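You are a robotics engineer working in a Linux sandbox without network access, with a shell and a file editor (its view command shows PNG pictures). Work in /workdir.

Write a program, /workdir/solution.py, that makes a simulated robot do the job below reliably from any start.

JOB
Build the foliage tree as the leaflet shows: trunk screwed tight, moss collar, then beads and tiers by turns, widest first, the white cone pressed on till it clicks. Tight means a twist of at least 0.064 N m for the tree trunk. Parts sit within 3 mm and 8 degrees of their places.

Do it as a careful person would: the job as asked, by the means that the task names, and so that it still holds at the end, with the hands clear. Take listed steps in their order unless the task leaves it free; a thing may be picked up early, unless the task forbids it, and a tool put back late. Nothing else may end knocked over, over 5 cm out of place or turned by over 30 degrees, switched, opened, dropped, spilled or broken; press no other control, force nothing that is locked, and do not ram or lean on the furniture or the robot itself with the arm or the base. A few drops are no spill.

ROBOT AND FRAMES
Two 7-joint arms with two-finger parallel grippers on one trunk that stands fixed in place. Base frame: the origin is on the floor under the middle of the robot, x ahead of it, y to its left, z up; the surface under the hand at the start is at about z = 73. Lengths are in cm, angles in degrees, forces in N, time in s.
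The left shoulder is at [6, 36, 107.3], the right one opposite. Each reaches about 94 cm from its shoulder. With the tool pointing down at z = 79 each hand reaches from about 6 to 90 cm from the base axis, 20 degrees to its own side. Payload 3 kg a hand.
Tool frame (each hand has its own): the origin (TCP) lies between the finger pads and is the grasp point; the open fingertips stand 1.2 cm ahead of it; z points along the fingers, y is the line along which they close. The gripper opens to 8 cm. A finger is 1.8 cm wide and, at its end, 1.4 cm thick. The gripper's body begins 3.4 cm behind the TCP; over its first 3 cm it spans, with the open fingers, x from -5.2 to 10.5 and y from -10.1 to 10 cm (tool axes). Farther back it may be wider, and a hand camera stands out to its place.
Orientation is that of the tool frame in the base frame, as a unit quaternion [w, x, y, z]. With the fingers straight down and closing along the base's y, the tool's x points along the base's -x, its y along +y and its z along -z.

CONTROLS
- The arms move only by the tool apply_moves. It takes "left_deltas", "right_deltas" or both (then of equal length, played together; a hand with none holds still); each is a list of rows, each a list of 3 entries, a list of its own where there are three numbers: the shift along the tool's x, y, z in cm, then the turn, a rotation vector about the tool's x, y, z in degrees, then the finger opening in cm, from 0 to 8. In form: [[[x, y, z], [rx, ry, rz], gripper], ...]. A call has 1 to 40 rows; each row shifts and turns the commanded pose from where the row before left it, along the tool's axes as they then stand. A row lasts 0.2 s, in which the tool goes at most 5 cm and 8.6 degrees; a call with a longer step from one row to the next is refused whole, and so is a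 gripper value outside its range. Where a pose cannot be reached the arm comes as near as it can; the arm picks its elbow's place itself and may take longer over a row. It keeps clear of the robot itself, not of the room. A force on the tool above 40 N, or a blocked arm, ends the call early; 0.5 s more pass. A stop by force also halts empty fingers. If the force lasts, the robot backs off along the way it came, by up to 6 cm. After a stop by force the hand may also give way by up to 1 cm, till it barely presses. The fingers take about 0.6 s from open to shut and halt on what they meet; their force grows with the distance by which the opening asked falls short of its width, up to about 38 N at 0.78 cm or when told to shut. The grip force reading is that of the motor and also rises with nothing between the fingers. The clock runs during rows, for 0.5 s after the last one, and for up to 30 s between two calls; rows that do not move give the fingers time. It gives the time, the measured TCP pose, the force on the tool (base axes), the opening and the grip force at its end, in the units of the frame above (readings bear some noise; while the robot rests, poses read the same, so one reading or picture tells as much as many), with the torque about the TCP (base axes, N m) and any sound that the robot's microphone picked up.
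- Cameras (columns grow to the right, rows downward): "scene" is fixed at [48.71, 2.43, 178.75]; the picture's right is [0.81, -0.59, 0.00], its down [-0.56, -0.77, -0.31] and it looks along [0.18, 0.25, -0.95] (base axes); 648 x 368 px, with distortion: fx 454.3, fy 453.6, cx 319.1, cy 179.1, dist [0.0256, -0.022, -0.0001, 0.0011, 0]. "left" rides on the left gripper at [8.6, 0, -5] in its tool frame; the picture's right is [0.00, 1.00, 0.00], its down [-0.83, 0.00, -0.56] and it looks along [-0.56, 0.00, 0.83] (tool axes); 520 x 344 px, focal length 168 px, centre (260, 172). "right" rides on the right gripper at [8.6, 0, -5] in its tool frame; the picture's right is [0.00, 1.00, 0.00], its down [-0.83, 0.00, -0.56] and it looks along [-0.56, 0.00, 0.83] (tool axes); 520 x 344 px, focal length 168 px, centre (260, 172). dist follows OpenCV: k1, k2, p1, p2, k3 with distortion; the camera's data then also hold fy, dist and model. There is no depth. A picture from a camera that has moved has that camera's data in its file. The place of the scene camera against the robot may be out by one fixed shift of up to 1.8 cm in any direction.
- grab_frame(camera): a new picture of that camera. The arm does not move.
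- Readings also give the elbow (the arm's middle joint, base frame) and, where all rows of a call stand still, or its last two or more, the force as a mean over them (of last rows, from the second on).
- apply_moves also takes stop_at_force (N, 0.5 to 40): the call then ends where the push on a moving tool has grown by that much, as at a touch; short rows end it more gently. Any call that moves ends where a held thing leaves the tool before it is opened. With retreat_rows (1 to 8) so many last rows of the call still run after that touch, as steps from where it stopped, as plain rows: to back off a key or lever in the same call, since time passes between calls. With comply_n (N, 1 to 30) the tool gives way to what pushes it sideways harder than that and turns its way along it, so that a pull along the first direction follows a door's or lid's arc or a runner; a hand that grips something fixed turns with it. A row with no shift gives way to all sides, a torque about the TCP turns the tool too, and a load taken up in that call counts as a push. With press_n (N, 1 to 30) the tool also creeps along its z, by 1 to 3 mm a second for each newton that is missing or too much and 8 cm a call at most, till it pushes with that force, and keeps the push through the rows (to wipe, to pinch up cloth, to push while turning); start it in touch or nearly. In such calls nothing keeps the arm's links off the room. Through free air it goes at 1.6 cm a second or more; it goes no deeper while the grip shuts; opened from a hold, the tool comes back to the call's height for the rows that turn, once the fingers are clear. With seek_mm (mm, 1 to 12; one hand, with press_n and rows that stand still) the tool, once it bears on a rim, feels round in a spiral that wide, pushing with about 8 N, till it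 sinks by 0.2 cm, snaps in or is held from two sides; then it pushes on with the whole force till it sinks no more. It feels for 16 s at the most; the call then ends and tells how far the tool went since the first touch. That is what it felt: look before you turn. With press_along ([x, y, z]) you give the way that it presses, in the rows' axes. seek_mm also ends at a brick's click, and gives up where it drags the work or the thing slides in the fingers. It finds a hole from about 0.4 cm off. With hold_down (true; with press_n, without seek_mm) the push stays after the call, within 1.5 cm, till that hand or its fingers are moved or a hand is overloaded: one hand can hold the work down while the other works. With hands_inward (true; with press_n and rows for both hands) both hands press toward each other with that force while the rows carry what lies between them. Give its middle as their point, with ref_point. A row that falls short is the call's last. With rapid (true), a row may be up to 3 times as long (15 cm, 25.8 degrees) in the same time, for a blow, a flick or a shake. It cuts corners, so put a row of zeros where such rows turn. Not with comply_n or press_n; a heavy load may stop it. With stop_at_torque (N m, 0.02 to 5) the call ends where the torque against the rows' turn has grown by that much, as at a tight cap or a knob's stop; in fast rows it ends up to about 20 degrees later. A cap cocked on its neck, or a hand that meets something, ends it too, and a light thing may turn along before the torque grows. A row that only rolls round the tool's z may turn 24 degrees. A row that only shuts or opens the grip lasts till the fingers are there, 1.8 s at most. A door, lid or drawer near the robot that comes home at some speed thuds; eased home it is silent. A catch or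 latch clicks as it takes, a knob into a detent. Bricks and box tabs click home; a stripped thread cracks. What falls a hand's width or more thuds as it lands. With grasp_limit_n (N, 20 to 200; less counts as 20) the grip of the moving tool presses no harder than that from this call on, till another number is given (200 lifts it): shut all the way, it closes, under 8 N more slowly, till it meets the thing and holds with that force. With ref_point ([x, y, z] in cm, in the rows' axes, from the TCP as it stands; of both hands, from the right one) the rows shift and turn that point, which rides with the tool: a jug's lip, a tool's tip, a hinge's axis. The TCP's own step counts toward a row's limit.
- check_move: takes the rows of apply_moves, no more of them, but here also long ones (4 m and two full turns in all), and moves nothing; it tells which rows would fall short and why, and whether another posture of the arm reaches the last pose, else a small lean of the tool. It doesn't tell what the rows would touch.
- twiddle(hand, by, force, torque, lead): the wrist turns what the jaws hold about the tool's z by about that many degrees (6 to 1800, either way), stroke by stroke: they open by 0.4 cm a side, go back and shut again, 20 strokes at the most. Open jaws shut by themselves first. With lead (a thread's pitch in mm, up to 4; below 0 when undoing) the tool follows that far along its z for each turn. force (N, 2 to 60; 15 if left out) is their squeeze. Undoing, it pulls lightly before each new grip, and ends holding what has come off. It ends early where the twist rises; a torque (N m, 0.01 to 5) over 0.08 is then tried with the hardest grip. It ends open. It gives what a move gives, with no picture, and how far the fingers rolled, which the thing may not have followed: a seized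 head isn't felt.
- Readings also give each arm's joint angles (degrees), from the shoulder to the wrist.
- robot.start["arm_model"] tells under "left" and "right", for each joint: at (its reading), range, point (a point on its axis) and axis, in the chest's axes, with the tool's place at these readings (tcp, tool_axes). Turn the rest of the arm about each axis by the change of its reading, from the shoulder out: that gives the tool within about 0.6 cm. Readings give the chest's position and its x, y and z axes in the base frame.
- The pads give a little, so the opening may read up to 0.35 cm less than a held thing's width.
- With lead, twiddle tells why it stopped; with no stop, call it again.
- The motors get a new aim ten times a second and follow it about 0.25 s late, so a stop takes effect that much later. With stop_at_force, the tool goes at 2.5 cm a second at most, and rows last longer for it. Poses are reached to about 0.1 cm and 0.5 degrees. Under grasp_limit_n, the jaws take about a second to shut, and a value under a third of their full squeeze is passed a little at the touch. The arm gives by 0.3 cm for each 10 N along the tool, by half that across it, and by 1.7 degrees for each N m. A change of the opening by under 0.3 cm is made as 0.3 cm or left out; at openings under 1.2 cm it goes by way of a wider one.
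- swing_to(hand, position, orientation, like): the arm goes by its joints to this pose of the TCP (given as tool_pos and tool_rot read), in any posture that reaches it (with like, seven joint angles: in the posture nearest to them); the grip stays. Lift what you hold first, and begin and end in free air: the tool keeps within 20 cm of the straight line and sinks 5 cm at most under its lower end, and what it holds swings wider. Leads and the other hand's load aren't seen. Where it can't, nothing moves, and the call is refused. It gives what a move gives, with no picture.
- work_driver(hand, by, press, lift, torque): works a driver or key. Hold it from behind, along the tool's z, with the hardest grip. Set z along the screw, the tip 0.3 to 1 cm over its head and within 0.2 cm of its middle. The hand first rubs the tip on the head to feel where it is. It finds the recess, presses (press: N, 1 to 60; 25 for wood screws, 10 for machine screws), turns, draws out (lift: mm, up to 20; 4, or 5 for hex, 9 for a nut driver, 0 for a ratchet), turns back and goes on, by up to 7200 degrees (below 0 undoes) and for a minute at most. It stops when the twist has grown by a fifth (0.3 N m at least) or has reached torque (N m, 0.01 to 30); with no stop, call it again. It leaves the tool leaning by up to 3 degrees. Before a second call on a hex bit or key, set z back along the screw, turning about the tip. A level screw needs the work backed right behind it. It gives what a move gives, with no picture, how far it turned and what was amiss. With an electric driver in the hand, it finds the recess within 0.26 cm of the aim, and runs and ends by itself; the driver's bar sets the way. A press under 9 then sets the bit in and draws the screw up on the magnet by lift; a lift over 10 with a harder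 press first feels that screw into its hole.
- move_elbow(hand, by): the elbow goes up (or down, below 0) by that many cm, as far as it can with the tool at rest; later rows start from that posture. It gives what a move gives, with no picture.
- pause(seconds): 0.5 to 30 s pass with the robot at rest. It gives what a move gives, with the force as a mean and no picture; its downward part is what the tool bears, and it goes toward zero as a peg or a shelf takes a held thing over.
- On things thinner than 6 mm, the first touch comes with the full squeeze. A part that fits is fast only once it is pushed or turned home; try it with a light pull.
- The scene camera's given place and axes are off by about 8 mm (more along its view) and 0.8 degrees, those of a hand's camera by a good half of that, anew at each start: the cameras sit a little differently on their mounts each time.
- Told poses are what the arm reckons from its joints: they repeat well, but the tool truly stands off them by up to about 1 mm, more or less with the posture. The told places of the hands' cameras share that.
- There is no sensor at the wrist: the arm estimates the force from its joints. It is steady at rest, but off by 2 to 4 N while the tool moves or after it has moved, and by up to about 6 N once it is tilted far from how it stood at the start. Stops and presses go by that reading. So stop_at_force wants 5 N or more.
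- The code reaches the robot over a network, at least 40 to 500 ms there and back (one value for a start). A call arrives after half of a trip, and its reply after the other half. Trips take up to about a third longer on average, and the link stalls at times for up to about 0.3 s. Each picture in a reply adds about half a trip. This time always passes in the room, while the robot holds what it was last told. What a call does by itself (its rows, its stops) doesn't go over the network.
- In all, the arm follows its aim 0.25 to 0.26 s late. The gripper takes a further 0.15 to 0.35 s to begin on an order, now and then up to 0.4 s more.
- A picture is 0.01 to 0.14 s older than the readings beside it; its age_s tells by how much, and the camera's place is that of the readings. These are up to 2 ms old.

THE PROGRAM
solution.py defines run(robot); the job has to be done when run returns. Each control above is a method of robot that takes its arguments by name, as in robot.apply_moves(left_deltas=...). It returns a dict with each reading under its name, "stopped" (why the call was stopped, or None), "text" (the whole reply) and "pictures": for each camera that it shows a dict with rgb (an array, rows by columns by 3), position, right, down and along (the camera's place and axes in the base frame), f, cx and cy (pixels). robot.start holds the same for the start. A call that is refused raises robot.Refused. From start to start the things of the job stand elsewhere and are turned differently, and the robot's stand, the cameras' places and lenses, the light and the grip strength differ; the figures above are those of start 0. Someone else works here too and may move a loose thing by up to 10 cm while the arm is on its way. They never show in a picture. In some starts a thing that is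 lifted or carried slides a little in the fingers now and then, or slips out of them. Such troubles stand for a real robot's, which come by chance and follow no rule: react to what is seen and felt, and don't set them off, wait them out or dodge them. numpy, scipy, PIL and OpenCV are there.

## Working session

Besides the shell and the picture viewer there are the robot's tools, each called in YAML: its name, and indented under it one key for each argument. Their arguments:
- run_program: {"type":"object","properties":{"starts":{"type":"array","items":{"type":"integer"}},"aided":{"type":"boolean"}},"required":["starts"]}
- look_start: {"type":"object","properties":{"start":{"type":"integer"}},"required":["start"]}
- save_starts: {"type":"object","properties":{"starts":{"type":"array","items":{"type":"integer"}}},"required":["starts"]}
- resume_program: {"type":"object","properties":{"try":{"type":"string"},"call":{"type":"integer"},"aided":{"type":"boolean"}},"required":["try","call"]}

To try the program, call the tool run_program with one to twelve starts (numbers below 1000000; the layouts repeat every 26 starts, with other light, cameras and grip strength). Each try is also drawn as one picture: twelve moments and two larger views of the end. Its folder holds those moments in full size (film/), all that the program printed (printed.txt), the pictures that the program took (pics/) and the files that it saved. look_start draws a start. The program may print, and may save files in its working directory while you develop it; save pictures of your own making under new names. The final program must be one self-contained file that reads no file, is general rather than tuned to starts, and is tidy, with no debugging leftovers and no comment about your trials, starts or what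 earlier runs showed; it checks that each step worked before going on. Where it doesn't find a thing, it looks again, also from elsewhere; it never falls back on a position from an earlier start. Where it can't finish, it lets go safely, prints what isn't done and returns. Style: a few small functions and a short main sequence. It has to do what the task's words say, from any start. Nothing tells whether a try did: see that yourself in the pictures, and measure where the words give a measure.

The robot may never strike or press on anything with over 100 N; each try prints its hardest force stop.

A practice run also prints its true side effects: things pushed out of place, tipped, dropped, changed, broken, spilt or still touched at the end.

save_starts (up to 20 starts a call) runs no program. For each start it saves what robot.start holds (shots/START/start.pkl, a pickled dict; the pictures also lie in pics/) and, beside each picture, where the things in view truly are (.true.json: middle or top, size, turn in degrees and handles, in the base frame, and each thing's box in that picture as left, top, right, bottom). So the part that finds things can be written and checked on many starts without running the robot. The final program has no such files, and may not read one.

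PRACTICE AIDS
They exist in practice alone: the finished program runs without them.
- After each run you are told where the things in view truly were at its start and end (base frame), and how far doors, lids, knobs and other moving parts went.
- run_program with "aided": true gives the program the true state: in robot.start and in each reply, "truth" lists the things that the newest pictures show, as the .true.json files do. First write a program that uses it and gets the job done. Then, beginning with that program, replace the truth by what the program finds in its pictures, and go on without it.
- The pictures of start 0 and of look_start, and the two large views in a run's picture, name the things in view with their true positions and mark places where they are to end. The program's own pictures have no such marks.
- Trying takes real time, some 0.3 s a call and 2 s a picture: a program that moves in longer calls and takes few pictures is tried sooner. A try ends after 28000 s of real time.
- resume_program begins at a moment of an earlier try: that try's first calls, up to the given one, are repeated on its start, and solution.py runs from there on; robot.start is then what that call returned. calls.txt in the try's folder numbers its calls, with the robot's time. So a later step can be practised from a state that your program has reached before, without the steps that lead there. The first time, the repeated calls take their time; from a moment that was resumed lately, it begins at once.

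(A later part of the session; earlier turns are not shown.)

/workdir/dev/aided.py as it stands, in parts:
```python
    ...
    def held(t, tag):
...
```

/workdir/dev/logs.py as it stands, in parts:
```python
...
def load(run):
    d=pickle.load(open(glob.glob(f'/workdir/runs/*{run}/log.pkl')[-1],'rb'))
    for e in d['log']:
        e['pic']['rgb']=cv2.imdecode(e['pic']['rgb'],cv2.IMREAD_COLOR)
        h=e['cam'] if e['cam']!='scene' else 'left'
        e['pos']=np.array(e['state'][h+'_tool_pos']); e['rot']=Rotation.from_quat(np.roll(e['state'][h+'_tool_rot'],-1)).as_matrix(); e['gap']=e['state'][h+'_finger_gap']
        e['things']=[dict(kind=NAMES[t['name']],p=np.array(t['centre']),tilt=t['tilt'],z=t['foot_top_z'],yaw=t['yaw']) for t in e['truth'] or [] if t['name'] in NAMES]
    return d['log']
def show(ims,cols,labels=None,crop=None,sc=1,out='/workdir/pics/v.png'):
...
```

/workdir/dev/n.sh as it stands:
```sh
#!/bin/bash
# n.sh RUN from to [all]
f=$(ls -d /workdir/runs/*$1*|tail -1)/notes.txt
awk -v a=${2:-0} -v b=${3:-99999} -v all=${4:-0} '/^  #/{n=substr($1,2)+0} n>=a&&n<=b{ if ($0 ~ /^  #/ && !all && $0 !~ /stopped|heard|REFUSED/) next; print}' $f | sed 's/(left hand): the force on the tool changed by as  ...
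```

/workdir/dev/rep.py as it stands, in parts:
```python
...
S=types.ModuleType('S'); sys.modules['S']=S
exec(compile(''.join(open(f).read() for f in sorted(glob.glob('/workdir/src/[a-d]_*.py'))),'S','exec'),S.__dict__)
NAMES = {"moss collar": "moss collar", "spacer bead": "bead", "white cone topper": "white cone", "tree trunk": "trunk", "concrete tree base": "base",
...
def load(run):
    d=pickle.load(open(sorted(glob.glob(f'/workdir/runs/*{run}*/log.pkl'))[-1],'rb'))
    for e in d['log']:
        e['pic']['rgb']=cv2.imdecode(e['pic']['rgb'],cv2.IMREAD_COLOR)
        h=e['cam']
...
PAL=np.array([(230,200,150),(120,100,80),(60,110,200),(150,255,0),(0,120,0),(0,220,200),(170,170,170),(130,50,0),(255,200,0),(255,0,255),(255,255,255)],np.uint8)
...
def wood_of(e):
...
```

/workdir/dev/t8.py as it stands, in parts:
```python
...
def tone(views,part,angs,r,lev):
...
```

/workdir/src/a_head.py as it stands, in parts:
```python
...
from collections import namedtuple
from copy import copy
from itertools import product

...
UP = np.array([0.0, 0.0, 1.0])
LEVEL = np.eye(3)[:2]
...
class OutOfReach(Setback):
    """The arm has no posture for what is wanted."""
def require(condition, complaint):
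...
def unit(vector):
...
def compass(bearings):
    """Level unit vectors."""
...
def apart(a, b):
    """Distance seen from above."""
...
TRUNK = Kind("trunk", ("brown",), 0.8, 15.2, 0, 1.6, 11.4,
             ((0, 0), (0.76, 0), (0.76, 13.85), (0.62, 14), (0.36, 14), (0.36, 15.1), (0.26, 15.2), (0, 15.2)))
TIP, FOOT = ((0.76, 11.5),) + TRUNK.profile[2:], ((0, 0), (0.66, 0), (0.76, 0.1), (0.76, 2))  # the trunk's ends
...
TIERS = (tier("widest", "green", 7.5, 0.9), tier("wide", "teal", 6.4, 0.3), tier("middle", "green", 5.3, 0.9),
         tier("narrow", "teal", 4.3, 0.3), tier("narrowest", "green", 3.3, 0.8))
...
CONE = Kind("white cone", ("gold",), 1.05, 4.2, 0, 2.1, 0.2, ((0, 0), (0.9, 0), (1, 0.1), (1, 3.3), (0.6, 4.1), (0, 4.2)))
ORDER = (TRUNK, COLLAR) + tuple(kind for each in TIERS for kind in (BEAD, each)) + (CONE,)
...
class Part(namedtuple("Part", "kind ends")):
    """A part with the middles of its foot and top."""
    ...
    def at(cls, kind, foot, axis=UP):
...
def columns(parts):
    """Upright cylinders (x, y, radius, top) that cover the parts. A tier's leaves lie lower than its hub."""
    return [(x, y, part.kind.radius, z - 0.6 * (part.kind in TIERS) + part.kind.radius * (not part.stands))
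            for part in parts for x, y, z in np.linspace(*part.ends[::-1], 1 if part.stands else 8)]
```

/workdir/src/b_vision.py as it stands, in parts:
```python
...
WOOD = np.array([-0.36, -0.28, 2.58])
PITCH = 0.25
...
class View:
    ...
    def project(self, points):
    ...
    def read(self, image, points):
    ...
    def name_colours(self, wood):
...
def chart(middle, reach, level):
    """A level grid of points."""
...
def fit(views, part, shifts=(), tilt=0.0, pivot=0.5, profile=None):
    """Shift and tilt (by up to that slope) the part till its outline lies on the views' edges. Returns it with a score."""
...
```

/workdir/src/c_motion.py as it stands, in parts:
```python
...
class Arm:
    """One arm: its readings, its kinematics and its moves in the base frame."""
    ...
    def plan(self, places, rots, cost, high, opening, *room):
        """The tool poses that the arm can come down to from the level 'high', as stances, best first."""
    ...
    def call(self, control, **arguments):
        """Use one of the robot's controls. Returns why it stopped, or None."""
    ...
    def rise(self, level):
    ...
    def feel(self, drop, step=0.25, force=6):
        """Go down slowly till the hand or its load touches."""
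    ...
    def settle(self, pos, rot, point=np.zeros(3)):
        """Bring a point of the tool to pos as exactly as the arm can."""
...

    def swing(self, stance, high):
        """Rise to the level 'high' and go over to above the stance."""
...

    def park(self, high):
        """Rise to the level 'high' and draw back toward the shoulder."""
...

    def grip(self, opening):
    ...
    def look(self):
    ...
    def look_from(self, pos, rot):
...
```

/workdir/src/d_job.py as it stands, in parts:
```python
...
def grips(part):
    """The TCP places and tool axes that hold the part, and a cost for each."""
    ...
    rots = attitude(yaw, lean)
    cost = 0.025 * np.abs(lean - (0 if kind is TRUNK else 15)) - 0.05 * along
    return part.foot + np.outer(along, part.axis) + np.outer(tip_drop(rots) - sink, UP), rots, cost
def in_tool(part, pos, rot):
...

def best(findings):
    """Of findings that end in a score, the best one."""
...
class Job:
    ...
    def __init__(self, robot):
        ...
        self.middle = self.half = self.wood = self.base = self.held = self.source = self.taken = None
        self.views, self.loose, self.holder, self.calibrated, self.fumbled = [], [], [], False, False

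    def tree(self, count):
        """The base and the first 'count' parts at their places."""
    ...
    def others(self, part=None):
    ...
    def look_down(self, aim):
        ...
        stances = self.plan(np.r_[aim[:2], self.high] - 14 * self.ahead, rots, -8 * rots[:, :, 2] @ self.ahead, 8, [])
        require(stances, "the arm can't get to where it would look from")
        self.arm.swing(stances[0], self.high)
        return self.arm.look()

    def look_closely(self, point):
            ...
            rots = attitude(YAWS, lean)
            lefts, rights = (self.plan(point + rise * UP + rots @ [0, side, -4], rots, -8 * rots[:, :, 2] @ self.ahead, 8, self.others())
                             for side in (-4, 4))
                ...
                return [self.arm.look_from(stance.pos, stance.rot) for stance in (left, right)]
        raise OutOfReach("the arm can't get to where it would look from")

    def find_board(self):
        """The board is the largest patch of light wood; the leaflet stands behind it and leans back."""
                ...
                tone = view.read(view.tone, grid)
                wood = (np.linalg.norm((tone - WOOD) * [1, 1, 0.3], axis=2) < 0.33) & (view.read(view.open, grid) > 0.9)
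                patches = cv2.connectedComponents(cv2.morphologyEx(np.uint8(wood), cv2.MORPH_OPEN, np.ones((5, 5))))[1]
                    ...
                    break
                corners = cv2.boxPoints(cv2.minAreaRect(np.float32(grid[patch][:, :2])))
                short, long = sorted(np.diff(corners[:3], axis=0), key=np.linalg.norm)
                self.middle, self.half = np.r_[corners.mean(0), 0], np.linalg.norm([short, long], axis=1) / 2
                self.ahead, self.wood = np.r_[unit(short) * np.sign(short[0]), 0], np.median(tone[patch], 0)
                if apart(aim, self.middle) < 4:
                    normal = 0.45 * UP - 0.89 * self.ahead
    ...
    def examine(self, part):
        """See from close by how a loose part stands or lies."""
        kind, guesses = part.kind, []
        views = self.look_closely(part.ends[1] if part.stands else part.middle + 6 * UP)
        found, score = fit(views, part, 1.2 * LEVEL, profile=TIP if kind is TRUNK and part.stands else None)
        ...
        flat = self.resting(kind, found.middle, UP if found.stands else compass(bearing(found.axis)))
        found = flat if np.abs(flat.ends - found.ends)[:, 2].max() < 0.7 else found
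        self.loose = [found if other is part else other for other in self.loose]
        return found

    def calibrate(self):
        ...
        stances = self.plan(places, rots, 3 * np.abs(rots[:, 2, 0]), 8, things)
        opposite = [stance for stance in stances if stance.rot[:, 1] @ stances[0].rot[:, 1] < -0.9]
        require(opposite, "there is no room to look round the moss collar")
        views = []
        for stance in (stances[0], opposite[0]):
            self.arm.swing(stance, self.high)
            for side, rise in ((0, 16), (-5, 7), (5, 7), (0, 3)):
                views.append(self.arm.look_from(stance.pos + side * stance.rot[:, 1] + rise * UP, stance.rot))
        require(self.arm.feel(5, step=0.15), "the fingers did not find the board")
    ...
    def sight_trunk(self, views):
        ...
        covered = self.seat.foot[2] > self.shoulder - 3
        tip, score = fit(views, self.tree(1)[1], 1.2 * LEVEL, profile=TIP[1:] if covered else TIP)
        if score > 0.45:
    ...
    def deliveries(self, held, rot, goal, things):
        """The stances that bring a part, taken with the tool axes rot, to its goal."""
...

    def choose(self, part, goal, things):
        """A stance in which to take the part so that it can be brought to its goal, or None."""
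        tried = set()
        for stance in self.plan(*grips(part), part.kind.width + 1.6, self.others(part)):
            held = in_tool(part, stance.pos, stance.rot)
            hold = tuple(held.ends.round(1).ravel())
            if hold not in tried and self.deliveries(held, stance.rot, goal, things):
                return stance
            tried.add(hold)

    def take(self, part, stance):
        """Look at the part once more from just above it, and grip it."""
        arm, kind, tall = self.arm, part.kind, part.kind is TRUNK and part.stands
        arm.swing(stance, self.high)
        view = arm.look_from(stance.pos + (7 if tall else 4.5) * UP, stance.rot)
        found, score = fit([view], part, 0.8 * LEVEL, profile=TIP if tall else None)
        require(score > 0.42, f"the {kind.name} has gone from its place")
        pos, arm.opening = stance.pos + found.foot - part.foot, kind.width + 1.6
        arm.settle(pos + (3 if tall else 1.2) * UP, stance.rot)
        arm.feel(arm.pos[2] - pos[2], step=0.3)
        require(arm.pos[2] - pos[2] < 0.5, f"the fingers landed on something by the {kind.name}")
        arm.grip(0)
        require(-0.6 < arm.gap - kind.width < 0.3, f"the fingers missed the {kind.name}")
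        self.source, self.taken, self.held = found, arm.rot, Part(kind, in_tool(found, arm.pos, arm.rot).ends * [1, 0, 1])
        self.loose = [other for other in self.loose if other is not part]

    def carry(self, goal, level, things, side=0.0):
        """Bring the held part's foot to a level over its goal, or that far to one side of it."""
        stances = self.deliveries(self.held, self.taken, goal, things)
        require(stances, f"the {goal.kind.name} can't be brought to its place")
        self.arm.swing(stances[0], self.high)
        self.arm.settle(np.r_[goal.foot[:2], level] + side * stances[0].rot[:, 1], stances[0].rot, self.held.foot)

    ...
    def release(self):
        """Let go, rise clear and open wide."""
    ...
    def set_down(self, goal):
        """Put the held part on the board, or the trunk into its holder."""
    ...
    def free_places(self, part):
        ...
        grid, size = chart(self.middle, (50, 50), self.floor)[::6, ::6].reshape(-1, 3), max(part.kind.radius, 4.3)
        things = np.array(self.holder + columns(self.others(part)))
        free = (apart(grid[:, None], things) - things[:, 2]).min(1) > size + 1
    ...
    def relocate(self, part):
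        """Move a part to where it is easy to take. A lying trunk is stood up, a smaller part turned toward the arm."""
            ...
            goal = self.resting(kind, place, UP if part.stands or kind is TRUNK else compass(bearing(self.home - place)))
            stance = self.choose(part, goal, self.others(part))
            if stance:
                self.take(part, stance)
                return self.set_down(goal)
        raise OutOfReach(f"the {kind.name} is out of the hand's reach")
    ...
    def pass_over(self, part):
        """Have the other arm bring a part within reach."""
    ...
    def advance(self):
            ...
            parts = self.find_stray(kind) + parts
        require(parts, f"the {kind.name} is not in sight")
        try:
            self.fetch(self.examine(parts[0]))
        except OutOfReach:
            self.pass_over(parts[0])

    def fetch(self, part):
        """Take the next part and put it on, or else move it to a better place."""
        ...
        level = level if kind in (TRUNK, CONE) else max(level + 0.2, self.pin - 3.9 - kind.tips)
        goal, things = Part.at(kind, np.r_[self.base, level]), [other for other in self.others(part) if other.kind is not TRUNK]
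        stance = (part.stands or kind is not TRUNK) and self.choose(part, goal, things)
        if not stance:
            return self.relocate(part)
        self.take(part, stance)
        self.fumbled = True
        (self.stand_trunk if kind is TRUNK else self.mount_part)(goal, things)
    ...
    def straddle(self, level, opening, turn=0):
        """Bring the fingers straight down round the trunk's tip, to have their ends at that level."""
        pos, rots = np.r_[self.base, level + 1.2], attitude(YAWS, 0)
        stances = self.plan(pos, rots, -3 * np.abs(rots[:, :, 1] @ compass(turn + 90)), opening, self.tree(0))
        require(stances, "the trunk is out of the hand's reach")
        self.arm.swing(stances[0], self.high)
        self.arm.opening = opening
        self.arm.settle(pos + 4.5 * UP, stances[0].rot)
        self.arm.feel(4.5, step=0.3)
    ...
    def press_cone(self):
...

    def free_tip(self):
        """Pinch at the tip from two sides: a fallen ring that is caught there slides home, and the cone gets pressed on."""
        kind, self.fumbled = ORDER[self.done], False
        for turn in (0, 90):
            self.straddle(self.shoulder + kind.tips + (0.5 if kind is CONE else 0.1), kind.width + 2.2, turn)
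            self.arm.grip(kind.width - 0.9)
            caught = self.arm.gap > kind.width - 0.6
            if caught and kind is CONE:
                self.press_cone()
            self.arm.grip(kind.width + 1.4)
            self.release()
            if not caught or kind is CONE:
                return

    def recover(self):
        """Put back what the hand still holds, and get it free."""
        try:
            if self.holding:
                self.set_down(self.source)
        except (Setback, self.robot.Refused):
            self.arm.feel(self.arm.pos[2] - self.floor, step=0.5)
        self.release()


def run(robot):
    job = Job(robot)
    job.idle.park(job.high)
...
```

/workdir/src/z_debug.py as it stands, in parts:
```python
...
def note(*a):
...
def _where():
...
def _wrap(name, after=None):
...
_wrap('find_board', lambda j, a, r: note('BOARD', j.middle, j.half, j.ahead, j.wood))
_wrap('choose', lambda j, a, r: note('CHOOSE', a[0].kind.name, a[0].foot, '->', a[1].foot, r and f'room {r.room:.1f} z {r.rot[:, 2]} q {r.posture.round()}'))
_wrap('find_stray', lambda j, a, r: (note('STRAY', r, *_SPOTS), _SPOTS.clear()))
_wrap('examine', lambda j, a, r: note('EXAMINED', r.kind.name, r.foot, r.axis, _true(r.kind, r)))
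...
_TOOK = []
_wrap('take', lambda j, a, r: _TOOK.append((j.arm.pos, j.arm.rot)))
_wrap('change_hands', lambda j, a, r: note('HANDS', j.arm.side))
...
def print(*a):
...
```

```bash
cd /workdir && cp -r src src_018 && python - <<'E'
import re
def sub(f, a, b, n=1):
    s=open(f).read(); assert s.count(a)>=1, (f,a); assert n!=1 or s.count(a)==1,(f,a,s.count(a)); open(f,'w').write(s.replace(a,b))
A,B,C,D=('src/a_head.py','src/b_vision.py','src/c_motion.py','src/d_job.py')
sub(A,'from itertools import product','from itertools import islice, product')
sub(A,'z - 0.6 * (part.kind in TIERS)','z - 0.6 * (part.kind.rest > 0)')
s=open(C).read(); i=s.index('    def swing('); j=s.index('    def park(')
s=s[:i]+'''    def swing(self, stances, high):
        """Go over, at the level 'high', to the first of the stances that there is a way to. Returns that one, or None."""
        for stance in islice(stances, 20):
            self.rise(high)
            with suppress(self.robot.Refused):
                stopped = self.call("swing_to", hand=self.side, position=[*stance.pos[:2].tolist(), float(high)], like=stance.posture.tolist(),
                                    orientation=np.roll(Rotation.from_matrix(stance.rot).as_quat(), 1).tolist())
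                require(not stopped, stopped)
                return stance

'''+s[j:]
open(C,'w').write(s)
sub(A,'from copy import copy','from contextlib import suppress\nfrom copy import copy')
sub(D,'''        require(stances, "the arm can't get to where it would look from")
        self.arm.swing(stances[0], self.high)
        return self.arm.look()''','''        require(self.arm.swing(stances, self.high), "the arm can't get to where it would look from")
        return self.arm.look()''')
s=open(D).read(); i=s.index('            lefts, rights ='); j=s.index('        raise OutOfReach("the arm can\'t get to where')
s=s[:i]+'''            sweep = [self.plan(point + rise * UP + rots @ [0, side, -4], rots, -8 * rots[:, :, 2] @ self.ahead, 8, self.others())
                     for side in (-4, 0, 4)]
            clear = set.intersection(*({stance.index for stance in stances if stance.room > 1.5} for stances in sweep))
            stance = self.arm.swing((stance for stance in sweep[0] if stance.index in clear and stance.room > 1.5), self.high)
            if stance:
                return [self.arm.look_from(stance.pos + side * stance.rot[:, 1], stance.rot) for side in (0, 8)]
'''+s[j:]
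open(D,'w').write(s)
sub(D,'''        opposite = [stance for stance in stances if stance.rot[:, 1] @ stances[0].rot[:, 1] < -0.9]
        require(opposite, "there is no room to look round the moss collar")
        views = []
        for stance in (stances[0], opposite[0]):
            self.arm.swing(stance, self.high)
''','''        views = []
        for _ in range(2):
            stance = self.arm.swing((each for each in stances if not views or each.rot[:, 1] @ views[0].rot[:, 1] < -0.9), self.high)
            require(stance, "there is no room to look round the moss collar")
''')
sub(D,'profile=TIP[1:] if covered else TIP)','profile=((0.76, 13.4),) + TIP[1:] if covered else TIP)')
sub(D,'''        stances = self.deliveries(self.held, self.taken, goal, things)
        require(stances, f"the {goal.kind.name} can't be brought to its place")
        self.arm.swing(stances[0], self.high)
        self.arm.settle(np.r_[goal.foot[:2], level] + side * stances[0].rot[:, 1], stances[0].rot, self.held.foot)''','''        stance = self.arm.swing(self.deliveries(self.held, self.taken, goal, things), self.high)
        require(stance, f"the {goal.kind.name} can't be brought to its place")
        self.arm.settle(np.r_[goal.foot[:2], level] + side * stance.rot[:, 1], stance.rot, self.held.foot)''')
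sub(D,'''        stances = self.plan(pos, rots, -3 * np.abs(rots[:, :, 1] @ compass(turn + 90)), opening, self.tree(0))
        require(stances, "the trunk is out of the hand's reach")
        self.arm.swing(stances[0], self.high)
        self.arm.opening = opening
        self.arm.settle(pos + 4.5 * UP, stances[0].rot)''','''        stance = self.arm.swing(self.plan(pos, rots, -3 * np.abs(rots[:, :, 1] @ compass(turn + 90)), opening, self.tree(0)), self.high)
        require(stance, "the trunk is out of the hand's reach")
        self.arm.opening = opening
        self.arm.settle(pos + 4.5 * UP, stance.rot)''')
E
cat dev/t26.py; dev/n.sh 018_start117 0 99999 | grep -E "PRINT|REFUSED" | head -20; ls runs | tail -14
```

```text
from rep import *
import os
R=[]
for n in sorted(map(int,os.listdir('../shots'))):
    st=pickle.load(open(f'../shots/{n}/start.pkl','rb')); r=types.SimpleNamespace(start=st); a=S.Arm(r,'left')
    v=S.View(st['pictures']['left'],a.pos,a.rot,a.mount); g=S.chart((76.2,27.5),(14,39),74.1); t=v.read(v.tone,g); ok=v.read(v.open,g)>.9
    m=ok&(t[...,2]>np.percentile(t[ok][:,2],35))
    far=np.linalg.norm((t-S.WOOD)*[1,1,.3],axis=2)
    R.append((np.mean(far[m]>0.33),n,np.median(t[m],0),np.percentile(t[m][:,2],[2,98]),ok.mean(),st['pictures']['left']['rgb']))
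R.sort(key=lambda r:-r[0])
for r in R[:16]: print(r[1],'%.2f'%r[0],r[2],r[3],'%.2f'%r[4])
A=np.array([r[2] for r in R]); print(A.min(0),A.max(0))
show([r[5][:240] for r in R[:12]],3,[str(r[1]) for r in R[:12]])
PRINT Setback: the white cone finds no footing
PRINT Setback: the white cone finds no footing
PRINT Setback: the white cone finds no footing
PRINT Setback: the white cone finds no footing
PRINT Setback: the white cone does not go on
PRINT Setback: the fingers landed on something by the white cone
PRINT Setback: the white cone does not go on
PRINT Setback: the fingers landed on something by the white cone
PRINT Setback: the fingers landed on something by the white cone
PRINT Setback: the white cone does not go on
PRINT Setback: the white cone finds no footing
PRINT Setback: the white cone does not go on
PRINT Setback: the white cone does not go on
PRINT Setback: the white cone finds no footing
PRINT Setback: the fingers landed on something by the white cone
PRINT Setback: the white cone does not go on
PRINT Setback: the white cone does not go on
PRINT Setback: the white cone finds no footing
PRINT Setback: the white cone finds no footing
PRINT Setback: the fingers landed on something by the white cone
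017_start4
017_start5
018_start0
018_start1
018_start113
018_start114
018_start115
018_start117
018_start118
018_start119
018_start2
018_start3
018_start4
018_start5
```

```bash
cd /workdir && python - <<'E'
def sub(f, a, b, n=1):
    s=open(f).read(); assert s.count(a)>=1, (f,a); assert n!=1 or s.count(a)==1,(f,a,s.count(a)); open(f,'w').write(s.replace(a,b))
def between(f,a,b,new):
    s=open(f).read(); i=s.index(a); j=s.index(b,i); open(f,'w').write(s[:i]+new+s[j:])
A,B,C,D=('src/a_head.py','src/b_vision.py','src/c_motion.py','src/d_job.py')
sub(D,'''(0 if kind is TRUNK else 15)) - 0.05 * along''','''(0 if kind is TRUNK else 15)) - 0.05 * along + 3 * np.abs(rots[:, :, 1] @ part.axis)''')
sub(D,'''self.views, self.loose, self.holder, self.calibrated, self.fumbled = [], [], [], False, False''',
 '''self.views, self.loose, self.holder, self.tried, self.calibrated, self.fumbled = [], [], [], [], False, False''')
sub(D,'''        """See from close by how a loose part stands or lies."""
        kind, guesses = part.kind, []
''','''        """Single out a loose part, and see from close by how it stands or lies."""
        kind, guesses, self.loose = part.kind, [], [other for other in self.loose if other is not part]
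''')
sub(D,'''        found = flat if np.abs(flat.ends - found.ends)[:, 2].max() < 0.7 else found
        self.loose = [found if other is part else other for other in self.loose]
        return found
''','''        return flat if np.abs(flat.ends - found.ends)[:, 2].max() < 0.7 else found
''')
between(D,'    def choose(','    def carry(','''    def choose(self, part, goal, things):
        """The stances in which to take the part so that it can be brought to its goal; those tried in vain come late."""
        (places, rots, cost), serves = grips(part), {}
        cost += sum(1.5 * np.prod(np.sum(rots * rot, 1), 1) ** 4 for rot in self.tried)
        for stance in self.plan(places, rots, cost, part.kind.width + 1.6, [trimmed(other, part) for other in self.others()]):
            held = in_tool(part, stance.pos, stance.rot)
            hold = tuple(held.ends.round(1).ravel())
            if hold not in serves:
                serves[hold] = self.deliveries(held, stance.rot, goal, things)
            if serves[hold]:
                yield stance

    def take(self, part, goal, things):
        """Look at the part once more from just above it, and grip it. False if no grip would get it to its goal."""
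        arm, kind, tall = self.arm, part.kind, part.kind is TRUNK and part.stands
        stance = arm.swing(self.choose(part, goal, things), self.high)
        if not stance:
            return False
        self.tried.append(stance.rot)
        view = arm.look_from(stance.pos + (7 if tall else 4.5) * UP, stance.rot)
        found, score = fit([view], part, 0.8 * LEVEL, profile=TIP if tall else None)
        require(score > 0.42, f"the {kind.name} has gone from its place")
        pos, arm.opening = stance.pos + found.foot - part.foot, kind.width + 1.6
        arm.settle(pos + (3 if tall else 1.2) * UP, stance.rot)
        arm.feel(arm.pos[2] - pos[2], step=0.3)
        require(arm.pos[2] - pos[2] < 0.8, f"the fingers landed on something by the {kind.name}")
        self.source, self.tried = found, self.tried * (not self.seize(found))
        require(self.held, f"the fingers missed the {kind.name}")
        return True

''')
between(D,'        self.source, self.tried = found','    def carry(','''        self.seize(found)
        self.source, self.tried = found, []
        return True

    def seize(self, part):
        """Shut the fingers on the part, which brings it to the middle between them."""
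        self.arm.grip(0)
        require(-0.6 < self.arm.gap - part.kind.width < 0.3, f"the fingers missed the {part.kind.name}")
        self.taken, self.held = self.arm.rot, Part(part.kind, in_tool(part, self.arm.pos, self.arm.rot).ends * [1, 0, 1])

''')
sub(D,'''def best(findings):''','''def trimmed(other, part):
    """A tier that the part lies on or against is in the fingers' way only as far out as that."""
    radius = np.clip(apart(other.foot, part.middle) - 0.8, 1.5, other.kind.radius)
    return Part(other.kind._replace(radius=radius), other.ends) if other.kind in TIERS else other


def best(findings):''')
sub(D,'things = np.array(self.holder + columns(self.others(part)))','things = np.array(self.holder + columns(self.others()))')
sub(D,'''            stance = self.choose(part, goal, self.others(part))
            if stance:
                self.take(part, stance)
                return self.set_down(goal)''','''            if self.take(part, goal, self.others()):
                return self.set_down(goal)''')
sub(D,'''        require(parts, f"the {kind.name} is not in sight")
        try:
            self.fetch(self.examine(parts[0]))
        except OutOfReach:
            self.pass_over(parts[0])
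''','''        self.fumbled = not parts
        require(parts, f"the {kind.name} is not in sight")
        try:
            part = parts[0]
            part = self.examine(part)
            self.fetch(part)
        except OutOfReach:
            self.pass_over(part)
''')
sub(D,'''        goal, things = Part.at(kind, np.r_[self.base, level]), [other for other in self.others(part) if other.kind is not TRUNK]
        stance = (part.stands or kind is not TRUNK) and self.choose(part, goal, things)
        if not stance:
            return self.relocate(part)
        self.take(part, stance)
''','''        goal, things = Part.at(kind, np.r_[self.base, level]), [other for other in self.others() if other.kind is not TRUNK]
        square = part.axis[2] == 1 or part.axis[2] == 0 and kind is not TRUNK
        if not (square and self.take(part, goal, things)):
            return self.relocate(part)
''')
between(D,'    def free_tip(','def run(','''    def free_tip(self):
        """Pinch at the tip from two sides: a fallen ring that is caught there is put back, the cone pressed on."""
        kind, self.fumbled = ORDER[self.done], False
        level = np.clip(self.seat.ends[1, 2] + 0.2, self.shoulder - 0.8, self.shoulder + 0.7)
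        for turn in (0, 90):
            self.straddle(level, kind.width + 2.4, turn)
            self.arm.grip(kind.width - 0.7)
            if self.arm.gap > kind.width - 0.45:
                self.seize(Part.at(kind, np.r_[self.base, self.arm.pos[2] - 1.2 - kind.tips]))
                if kind is not CONE:
                    return self.recover()
                self.press_cone()
                return self.release()
            self.release()

    def recover(self):
        """Put back what the hand still holds, and get it free."""
        with suppress(Setback, self.robot.Refused):
            if self.holding:
                self.set_down(self.source)
        if self.holding:
            self.arm.feel(self.arm.pos[2] - self.floor, step=0.5)
        self.release()


''')
E
cat > dev/t27.py <<'E'
from rep import *
import os
def board(v,aim):
    grid=S.chart(aim,(40,60),74.1); tone=v.read(v.tone,grid); ok=v.read(v.open,grid)>0.9
    light=(tone@[1,2,0]<0.1)&(tone[...,2]>2.3)&ok
    patches=cv2.connectedComponents(cv2.morphologyEx(np.uint8(light),cv2.MORPH_OPEN,np.ones((5,5))))[1]
    wood=(np.linalg.norm((tone-S.WOOD)*[1,1,.3],axis=2)<0.33)&(patches>0)
    patch=patches==np.bincount(patches[wood],minlength=1).argmax()
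    if not wood.any(): return None
    c=cv2.boxPoints(cv2.minAreaRect(np.float32(grid[patch][:,:2])))
    plain=patch&(tone@[-1/3,0,2]<5.55)
    return c.min(0),c.max(0),np.median(tone[plain],0),np.median(tone[patch],0),plain.sum()/patch.sum(),light
ims=[];lab=[]
for r in sorted(glob.glob('../runs/01[4-8]*/log.pkl')):
    n=r.split('/')[2]
    if n[:3]!='018' and int(n.split('start')[1])<100: continue
    d=load(n); e=[e for e in d['log'] if e['tag'].startswith('find_board')][-1]
    b=board(view(e),(76,27.5)); print(n,*b[:4],'%.2f'%b[4])
    if n.endswith(('t5','t2','119')): ims+= [e['pic']['rgb'],cv2.resize(np.uint8(b[5].T[::-1,::-1])*255,(520,344))[...,None].repeat(3,2)]; lab+=[n,'']
show(ims,2,lab)
E
cd dev && python t27.py
```

```text
014_start101 [ 59.95 -13.63] [92.64 68.61] [-0.38 -0.29  2.56] [-0.38 -0.29  2.56] 1.00
014_start104 [ 59.75 -14.75] [92.  67.5] [-0.19 -0.26  2.63] [-0.19 -0.26  2.63] 0.99
015_start101 [ 59.99 -13.36] [92.64 68.77] [-0.38 -0.29  2.56] [-0.38 -0.29  2.56] 1.00
015_start104 [ 59.75 -14.75] [92.25 67.5 ] [-0.19 -0.26  2.63] [-0.19 -0.26  2.63] 0.99
015_start105 [ 59.53 -13.91] [92.77 69.34] [-0.33 -0.25  2.59] [-0.33 -0.25  2.59] 1.00
015_start106 [ 59.5 -12.5] [91.75 69.75] [-0.3  -0.23  2.63] [-0.3  -0.23  2.64] 0.92
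016_start113 [ 59.62 -12.92] [92.01 68.34] [-0.4  -0.25  2.62] [-0.39 -0.24  2.63] 0.86
016_start114 [ 60.25 -13.25] [92.25 68.5 ] [-0.54 -0.31  2.5 ] [-0.54 -0.31  2.5 ] 1.00
016_start115 [ 60.  -12.5] [91.  66.5] [-0.35 -0.26  2.58] [-0.35 -0.26  2.58] 1.00
016_start116 [ 60.5  -13.25] [92.5  68.75] [-0.19 -0.22  2.61] [-0.19 -0.22  2.61] 1.00
016_start117 [ 61.   -13.75] [93.25 69.25] [-0.27 -0.22  2.61] [-0.27 -0.22  2.61] 1.00
016_start118 [ 60.25 -13.  ] [92. 68.] [-0.37 -0.32  2.58] [-0.37 -0.32  2.58] 1.00
017_start113 [ 59.38 -13.02] [92.05 68.56] [-0.39 -0.25  2.61] [-0.39 -0.24  2.61] 0.95
017_start114 [ 59.99 -13.34] [92.21 68.51] [-0.54 -0.31  2.51] [-0.54 -0.31  2.51] 1.00
017_start115 [ 60.  -12.5] [91.  66.5] [-0.35 -0.26  2.6 ] [-0.35 -0.26  2.6 ] 1.00
017_start116 [ 60.5  -13.25] [92.5  68.75] [-0.19 -0.22  2.57] [-0.19 -0.22  2.57] 1.00
017_start117 [ 61.  -13.5] [93.5 69.5] [-0.27 -0.22  2.6 ] [-0.27 -0.22  2.6 ] 1.00
017_start118 [ 60.25 -13.25] [92. 68.] [-0.37 -0.32  2.56] [-0.37 -0.32  2.56] 1.00
018_start0 [ 60. -13.] [91.25 66.75] [-0.27 -0.27  2.66] [-0.25 -0.26  2.68] 0.74
018_start1 [ 59.12 -14.12] [92.72 69.3 ] [-0.44 -0.3   2.63] [-0.43 -0.3   2.64] 0.90
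018_start113 [ 59.63 -12.9 ] [91.94 68.35] [-0.39 -0.25  2.61] [-0.39 -0.24  2.61] 0.95
018_start114 [ 60.25 -13.25] [92.   68.25] [-0.54 -0.31  2.51] [-0.54 -0.31  2.51] 1.00
018_start115 [ 60.  -12.5] [91.  66.5] [-0.35 -0.26  2.6 ] [-0.35 -0.26  2.6 ] 1.00
018_start117 [ 61.   -13.75] [93.25 69.25] [-0.27 -0.22  2.6 ] [-0.27 -0.22  2.6 ] 1.00
018_start118 [ 60.25 -13.25] [92. 68.] [-0.37 -0.32  2.57] [-0.37 -0.32  2.57] 1.00
018_start119 [ 59.12 -14.12] [92.72 69.3 ] [-0.44 -0.3   2.63] [-0.43 -0.3   2.64] 0.90
018_start2 [ 60.25 -13.25] [92.75 69.5 ] [-0.42 -0.32  2.59] [-0.41 -0.32  2.6 ] 0.94
018_start3 [ 59.75 -12.75] [92.  69.5] [-0.62 -0.33  2.53] [-0.62 -0.33  2.53] 1.00
018_start4 [ 60.   -12.25] [90.75 67.25] [-0.35 -0.27  2.61] [-0.34 -0.27  2.62] 0.94
018_start5 [ 59.84 -12.93] [92.38 68.87] [-0.26 -0.28  2.63] [-0.21 -0.26  2.66] 0.66
```

```bash
cd /workdir && cat > dev/ed.py <<'E'
def sub(f, a, b, n=1):
    s=open(f).read(); assert s.count(a)>=1, (f,a); assert n!=1 or s.count(a)==1,(f,a,s.count(a)); open(f,'w').write(s.replace(a,b))
def between(f,a,b,new):
    s=open(f).read(); i=s.index(a); j=s.index(b,i); open(f,'w').write(s[:i]+new+s[j:])
A,B,C,D,Z=('/workdir/src/'+n+'.py' for n in ('a_head','b_vision','c_motion','d_job','z_debug'))
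E
cd dev && python - <<'E'
from ed import *
between(D,'                wood = (np.linalg.norm((tone - WOOD)','                corners = cv2.boxPoints','''                warm = (tone @ [1, 2, 0] < 0.1) & (tone[..., 2] > 2.3) & (view.read(view.open, grid) > 0.9)
                patches = cv2.connectedComponents(cv2.morphologyEx(np.uint8(warm), cv2.MORPH_OPEN, np.ones((5, 5))))[1]
                wood = (np.linalg.norm((tone - WOOD) * [1, 1, 0.3], axis=2) < 0.33) & (patches > 0)
                patch = patches == np.bincount(patches[wood], minlength=1).argmax()
                if np.sum(patch & wood) * PITCH ** 2 < 300:
                    break
''')
sub(D,'''                self.ahead, self.wood = np.r_[unit(short) * np.sign(short[0]), 0], np.median(tone[patch], 0)
''','''                unclipped = tone[patch] @ [-1 / 3, 0, 2] <= max(5.55, np.percentile(tone[patch] @ [-1 / 3, 0, 2], 20))
                self.ahead, self.wood = np.r_[unit(short) * np.sign(short[0]), 0], np.median(tone[patch][unclipped], 0)
''')
sub(Z,"_wrap('choose', lambda j, a, r: note('CHOOSE', a[0].kind.name, a[0].foot, '->', a[1].foot, r and f'room {r.room:.1f} z {r.rot[:, 2]} q {r.posture.round()}'))\n",
"""_swing = Arm.swing
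def _new_swing(self, stances, high):
    r = _swing(self, stances, high)
    if 'look' not in _where(): note('SWING', _where(), r and f'room {r.room:.1f} z {r.rot[:, 2]} y {r.rot[:, 1]} q {r.posture.round()}')
    return r
Arm.swing = _new_swing
""")
sub(Z,"_wrap('take', lambda j, a, r: _TOOK.append((j.arm.pos, j.arm.rot)))","_wrap('seize', lambda j, a, r: _TOOK.append((j.arm.pos, j.arm.rot)))")
sub('rep.py',"glob.glob(f'/workdir/runs/*{run}*/log.pkl')","glob.glob(f'/workdir/runs/*{run}/log.pkl')")
sub('n.sh','runs/*$1*|','runs/*$1|')
E
cat > t28.py <<'E'
from rep import *
for n in ('018_start115','018_start4','018_start119','013_start101','015_start104','018_start2','018_start3'):
    d=load(n); L=d['log']
    sv=[i for i,e in enumerate(L) if e['tag']=='survey/look_down'][2::3]
    print(n,[(i,L[i]['n'],L[i]['done']) for i in sv][:30])
E
python t28.py; python moves.py 018 | cut -c1-200 | head -60
```

```text
018_start115 [(3, 14, 0), (14, 54, 0), (20, 87, 0), (26, 120, 0), (32, 157, 0), (38, 192, 0), (45, 234, 0), (52, 268, 1), (60, 314, 2), (68, 360, 3), (76, 410, 4), (84, 456, 5), (92, 502, 6), (100, 548, 7), (108, 596, 8), (116, 646, 9), (124, 681, 9), (132, 806, 9), (140, 842, 9), (148, 878, 9), (156, 914, 9), (164, 950, 9), (172, 988, 9), (180, 1024, 9), (188, 1060, 9), (196, 1098, 9), (204, 1134, 9), (212, 1170, 9), (220, 1206, 9), (228, 1242, 9)]
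018_start4 [(3, 14, 0), (14, 54, 0), (20, 89, 0), (26, 122, 0), (32, 151, 0), (38, 186, 0), (44, 221, 0), (51, 263, 0), (56, 282, 0), (63, 316, 1), (71, 368, 1), (79, 414, 2), (88, 453, 2), (97, 492, 2), (106, 531, 2), (115, 570, 2), (124, 609, 2), (133, 648, 2), (141, 683, 2), (150, 722, 2), (159, 761, 2), (168, 800, 2), (177, 839, 2), (186, 878, 2), (195, 917, 2), (204, 956, 2), (213, 995, 2), (222, 1034, 2), (230, 1069, 2), (239, 1108, 2)]
018_start119 [(4, 17, 0), (15, 57, 0), (21, 90, 0), (27, 125, 0), (33, 160, 0), (39, 191, 0), (46, 233, 0), (53, 267, 1), (61, 327, 2), (69, 373, 3), (77, 423, 4), (85, 473, 5), (93, 523, 6), (101, 571, 7), (109, 617, 8), (117, 670, 9), (125, 716, 10), (133, 764, 11), (141, 812, 12), (146, 831, 12), (151, 850, 12), (156, 869, 12), (161, 888, 12), (166, 907, 12), (171, 926, 12), (176, 945, 12), (181, 964, 12), (186, 983, 12), (191, 1002, 12), (196, 1021, 12)]
013_start101 [(4, 16, 0), (15, 56, 0), (19, 80, 0), (23, 104, 0), (27, 130, 0), (31, 154, 0), (37, 186, 0), (41, 202, 0), (45, 218, 0), (49, 234, 0), (53, 250, 0), (57, 266, 0)]
015_start104 [(4, 16, 0), (15, 56, 0), (19, 80, 0), (23, 104, 0), (27, 128, 0), (33, 193, 0), (38, 223, 0), (42, 247, 0), (45, 258, 0), (48, 269, 0), (51, 280, 0), (54, 291, 0)]
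018_start2 [(4, 17, 0), (15, 59, 0), (26, 99, 0), (32, 134, 0), (38, 169, 0), (44, 202, 0), (50, 237, 0), (56, 272, 0), (62, 307, 0), (69, 338, 0), (74, 357, 0), (81, 388, 0), (88, 419, 0), (93, 438, 0), (100, 469, 0), (107, 500, 0), (112, 519, 0), (119, 550, 0), (126, 581, 0), (131, 600, 0)]
018_start3 [(4, 17, 0), (15, 59, 0), (26, 99, 0), (32, 136, 0), (38, 169, 0), (44, 204, 0), (50, 239, 0), (57, 285, 0), (64, 321, 1), (72, 375, 1), (77, 394, 1), (82, 413, 1), (87, 432, 1), (92, 451, 1), (97, 470, 1), (102, 489, 1), (107, 508, 1), (112, 527, 1), (117, 546, 1), (122, 565, 1), (127, 584, 1), (132, 603, 1), (137, 622, 1), (142, 641, 1), (147, 660, 1), (152, 679, 1), (157, 698, 1), (162, 717, 1)]
018_start0
    83 survey/look_down spacer bead [64.5  5.5 74.7] tilt 0
    118 survey/look_down spacer bead [64.5 57.9 74.7] tilt 0
    153 survey/look_down spacer bead [64.6 -2.1 74.7] tilt 0
    188 survey/look_down white cone topper [67.4 -8.3 76.2] tilt 0 from [85.4 30.5 76.2] last seen 171
    411 examine/look_closely bud posy [70.2 95.8 80.6] tilt 0
    796 examine/look_closely narrowest tier [70.4 44.4 75.2] tilt 0 from [69.2 50.  75.2] last seen 792
018_start1
    84 survey/look_down spacer bead [65.4 57.7 74.7] tilt 0
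    117 survey/look_down spacer bead [65.4  3.8 74.7] tilt 0
    152 survey/look_down spacer bead [68.4 63.9 74.7] tilt 0
    187 survey/look_down white cone topper [65.4 -3.6 76.2] tilt 0 from [85.4 30.5 76.2] last seen 170
    222 survey/look_down tree trunk [68.9 26.9 85.7] tilt 0 from [67.7 16.  81.7] last seen 205
    453 examine/look_closely white cone topper [66.7 -6.3 75.1] tilt 90 from [65.4 -3.6 76.2] last seen 450
018_start113
    84 survey/look_down spacer bead [64.9 57.2 74.7] tilt 0
    119 survey/look_down spacer bead [64.9  4.9 74.7] tilt 0
    152 survey/look_down spacer bead [67.9 63.3 74.7] tilt 0
    187 survey/look_down white cone topper [64.9 -2.7 76.2] tilt 0 from [85.4 30.5 76.2] last seen 170
018_start114
    88 survey/look_down spacer bead [65.   4.5 74.7] tilt 0
    117 survey/look_down spacer bead [66.3 56.9 74.7] tilt 0
    150 survey/look_down spacer bead [69.6 63.  74.7] tilt 0
    183 survey/look_down white cone topper [64.9 -3.  76.2] tilt 0 from [85.4 30.5 76.2] last seen 168
    296 inspect/look_closely moss collar [73.2 17.  74.6] tilt 0 from [67.2 40.  74.6] last seen 275
    405 examine/look_closely bud posy [70.2 95.8 80.6] tilt 0
    454 examine/look_closely white cone topper [65.2 -4.6 76.4] tilt 41 from [64.9 -3.  76.2] last seen 451
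    459 fetch/take white cone topper [63.9 -5.8 75.1] tilt 95 from [65.2 -4.6 76.4] last seen 454
    784 examine/look_closely marble vase stand [ 81.5 101.8  74.6] tilt 0
018_start115
    81 survey/look_down spacer bead [64.4  5.4 74.7] tilt 0
    91 examine/look_closely spacer bead [87.2 35.6 74.7] tilt 0
    114 survey/look_down spacer bead [64.4 57.9 74.7] tilt 0
    127 examine/look_closely white cone topper [84.  27.8 75.1] tilt 95 from [85.4 30.5 76.2] last seen 124
    151 survey/look_down spacer bead [81.  41.8 76.1] tilt 28
    186 survey/look_down white cone topper [64.5 -2.2 75.1] tilt 90 from [84.  27.8 75.1] last seen 169
    364 examine/look_closely bud posy [70.2 95.8 80.6] tilt 0
    793 inspect/look_closely spacer bead [80.3 41.6 76.2] tilt 31
018_start117
    84 survey/look_down spacer bead [66.2 58.7 74.7] tilt 0
    119 survey/look_down spacer bead [66.2  0.1 74.7] tilt 0
    129 examine/look_closely narrow tier [85.7 37.3 74.9] tilt 0 from [79.7 42.7 74.9] last seen 125
    152 survey/look_down spacer bead [70.8 64.6 74.7] tilt 0
    185 survey/look_down white cone topper [66.3 -7.2 76.2] tilt 0 from [85.4 30.5 76.2] last seen 170
    367 examine/look_closely bud posy [70.2 95.8 80.6] tilt 0
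    514 examine/look_closely white cone topper [66.2 -8.6 76.4] tilt 35 from [66.3 -7.2 76.2] last seen 511
    519 fetch/take white cone topper [ 63.6 -10.1  75.1] tilt 95 from [66.2 -8.6 76.4] last seen 514
    697 examine/look_closely marble vase stand [ 81.5 101.8  74.6] tilt 0
    951 inspect/look_closely white cone topper [62.8 -9.7 75.1] tilt 95 from [ 63.5 -10.   75.1] last seen 919
    1008 inspect/look_closely white cone topper [62.2 -9.5 75.1] tilt 95 from [62.8 -9.7 75.1] last seen 976
    1131 inspect/look_closely white cone topper [61.9 -8.8 75.1] tilt 90 from [62.2 -9.5 75.1] last seen 1033
018_start118
    84 survey/look_down spacer bead [65.1 58.4 74.7] tilt 0
    121 survey/look_down spacer bead [65.   4.4 74.7] tilt 0
    158 survey/look_down spacer bead [65.  -3.2 74.7] tilt 0
    193 survey/look_down white cone topper [71.  -6.2 76.2] tilt 0 from [85.4 30.5 76.2] last seen 176
    381 examine/look_closely bud posy [70.2 95.8 80.6] tilt 0
018_start119
    84 survey/look_down spacer bead [65.2  4.8 74.7] tilt 0
    119 survey/look_down spacer bead [64.9 57.  74.7] tilt 0
```

```bash
cd /workdir/dev && cat > t29.py <<'E'
from rep import *
ims=[];lab=[]
for n,i,p in (('018_start115',32,(81,41.8,76.1)),('018_start115',124,(80.3,41.6,76.2)),('018_start4',32,None),('018_start119',141,None)):
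    d=load(n); L=d['log']
    if p is None:
        for e in L[i-2:i+1]:
            for t in e['things']:
                if t['tilt']>10: p=t['p']
    print(n,p); w=wood_of(L[1])
    for e in L[i-2:i+1]:
        v=view(e); v.name_colours(w); c=v.project(np.array(p,float)).astype(int)
        for im in (e['pic']['rgb'],PAL[v.colour]):
            im=cv2.copyMakeBorder(im,*[60]*4,cv2.BORDER_CONSTANT); x,y=np.clip(c+60,30,[600,430])
            ims.append(cv2.resize(im[y-30:y+30,x-30:x+30],None,fx=4,fy=4,interpolation=cv2.INTER_NEAREST)); lab.append(f'{n[9:]} {i}')
show(ims,6,lab)
E
python t29.py
```

```text
018_start115 (81, 41.8, 76.1)
018_start115 (80.3, 41.6, 76.2)
018_start4 [77.  14.6 75.2]
018_start119 [55.8 -6.3 74. ]
```

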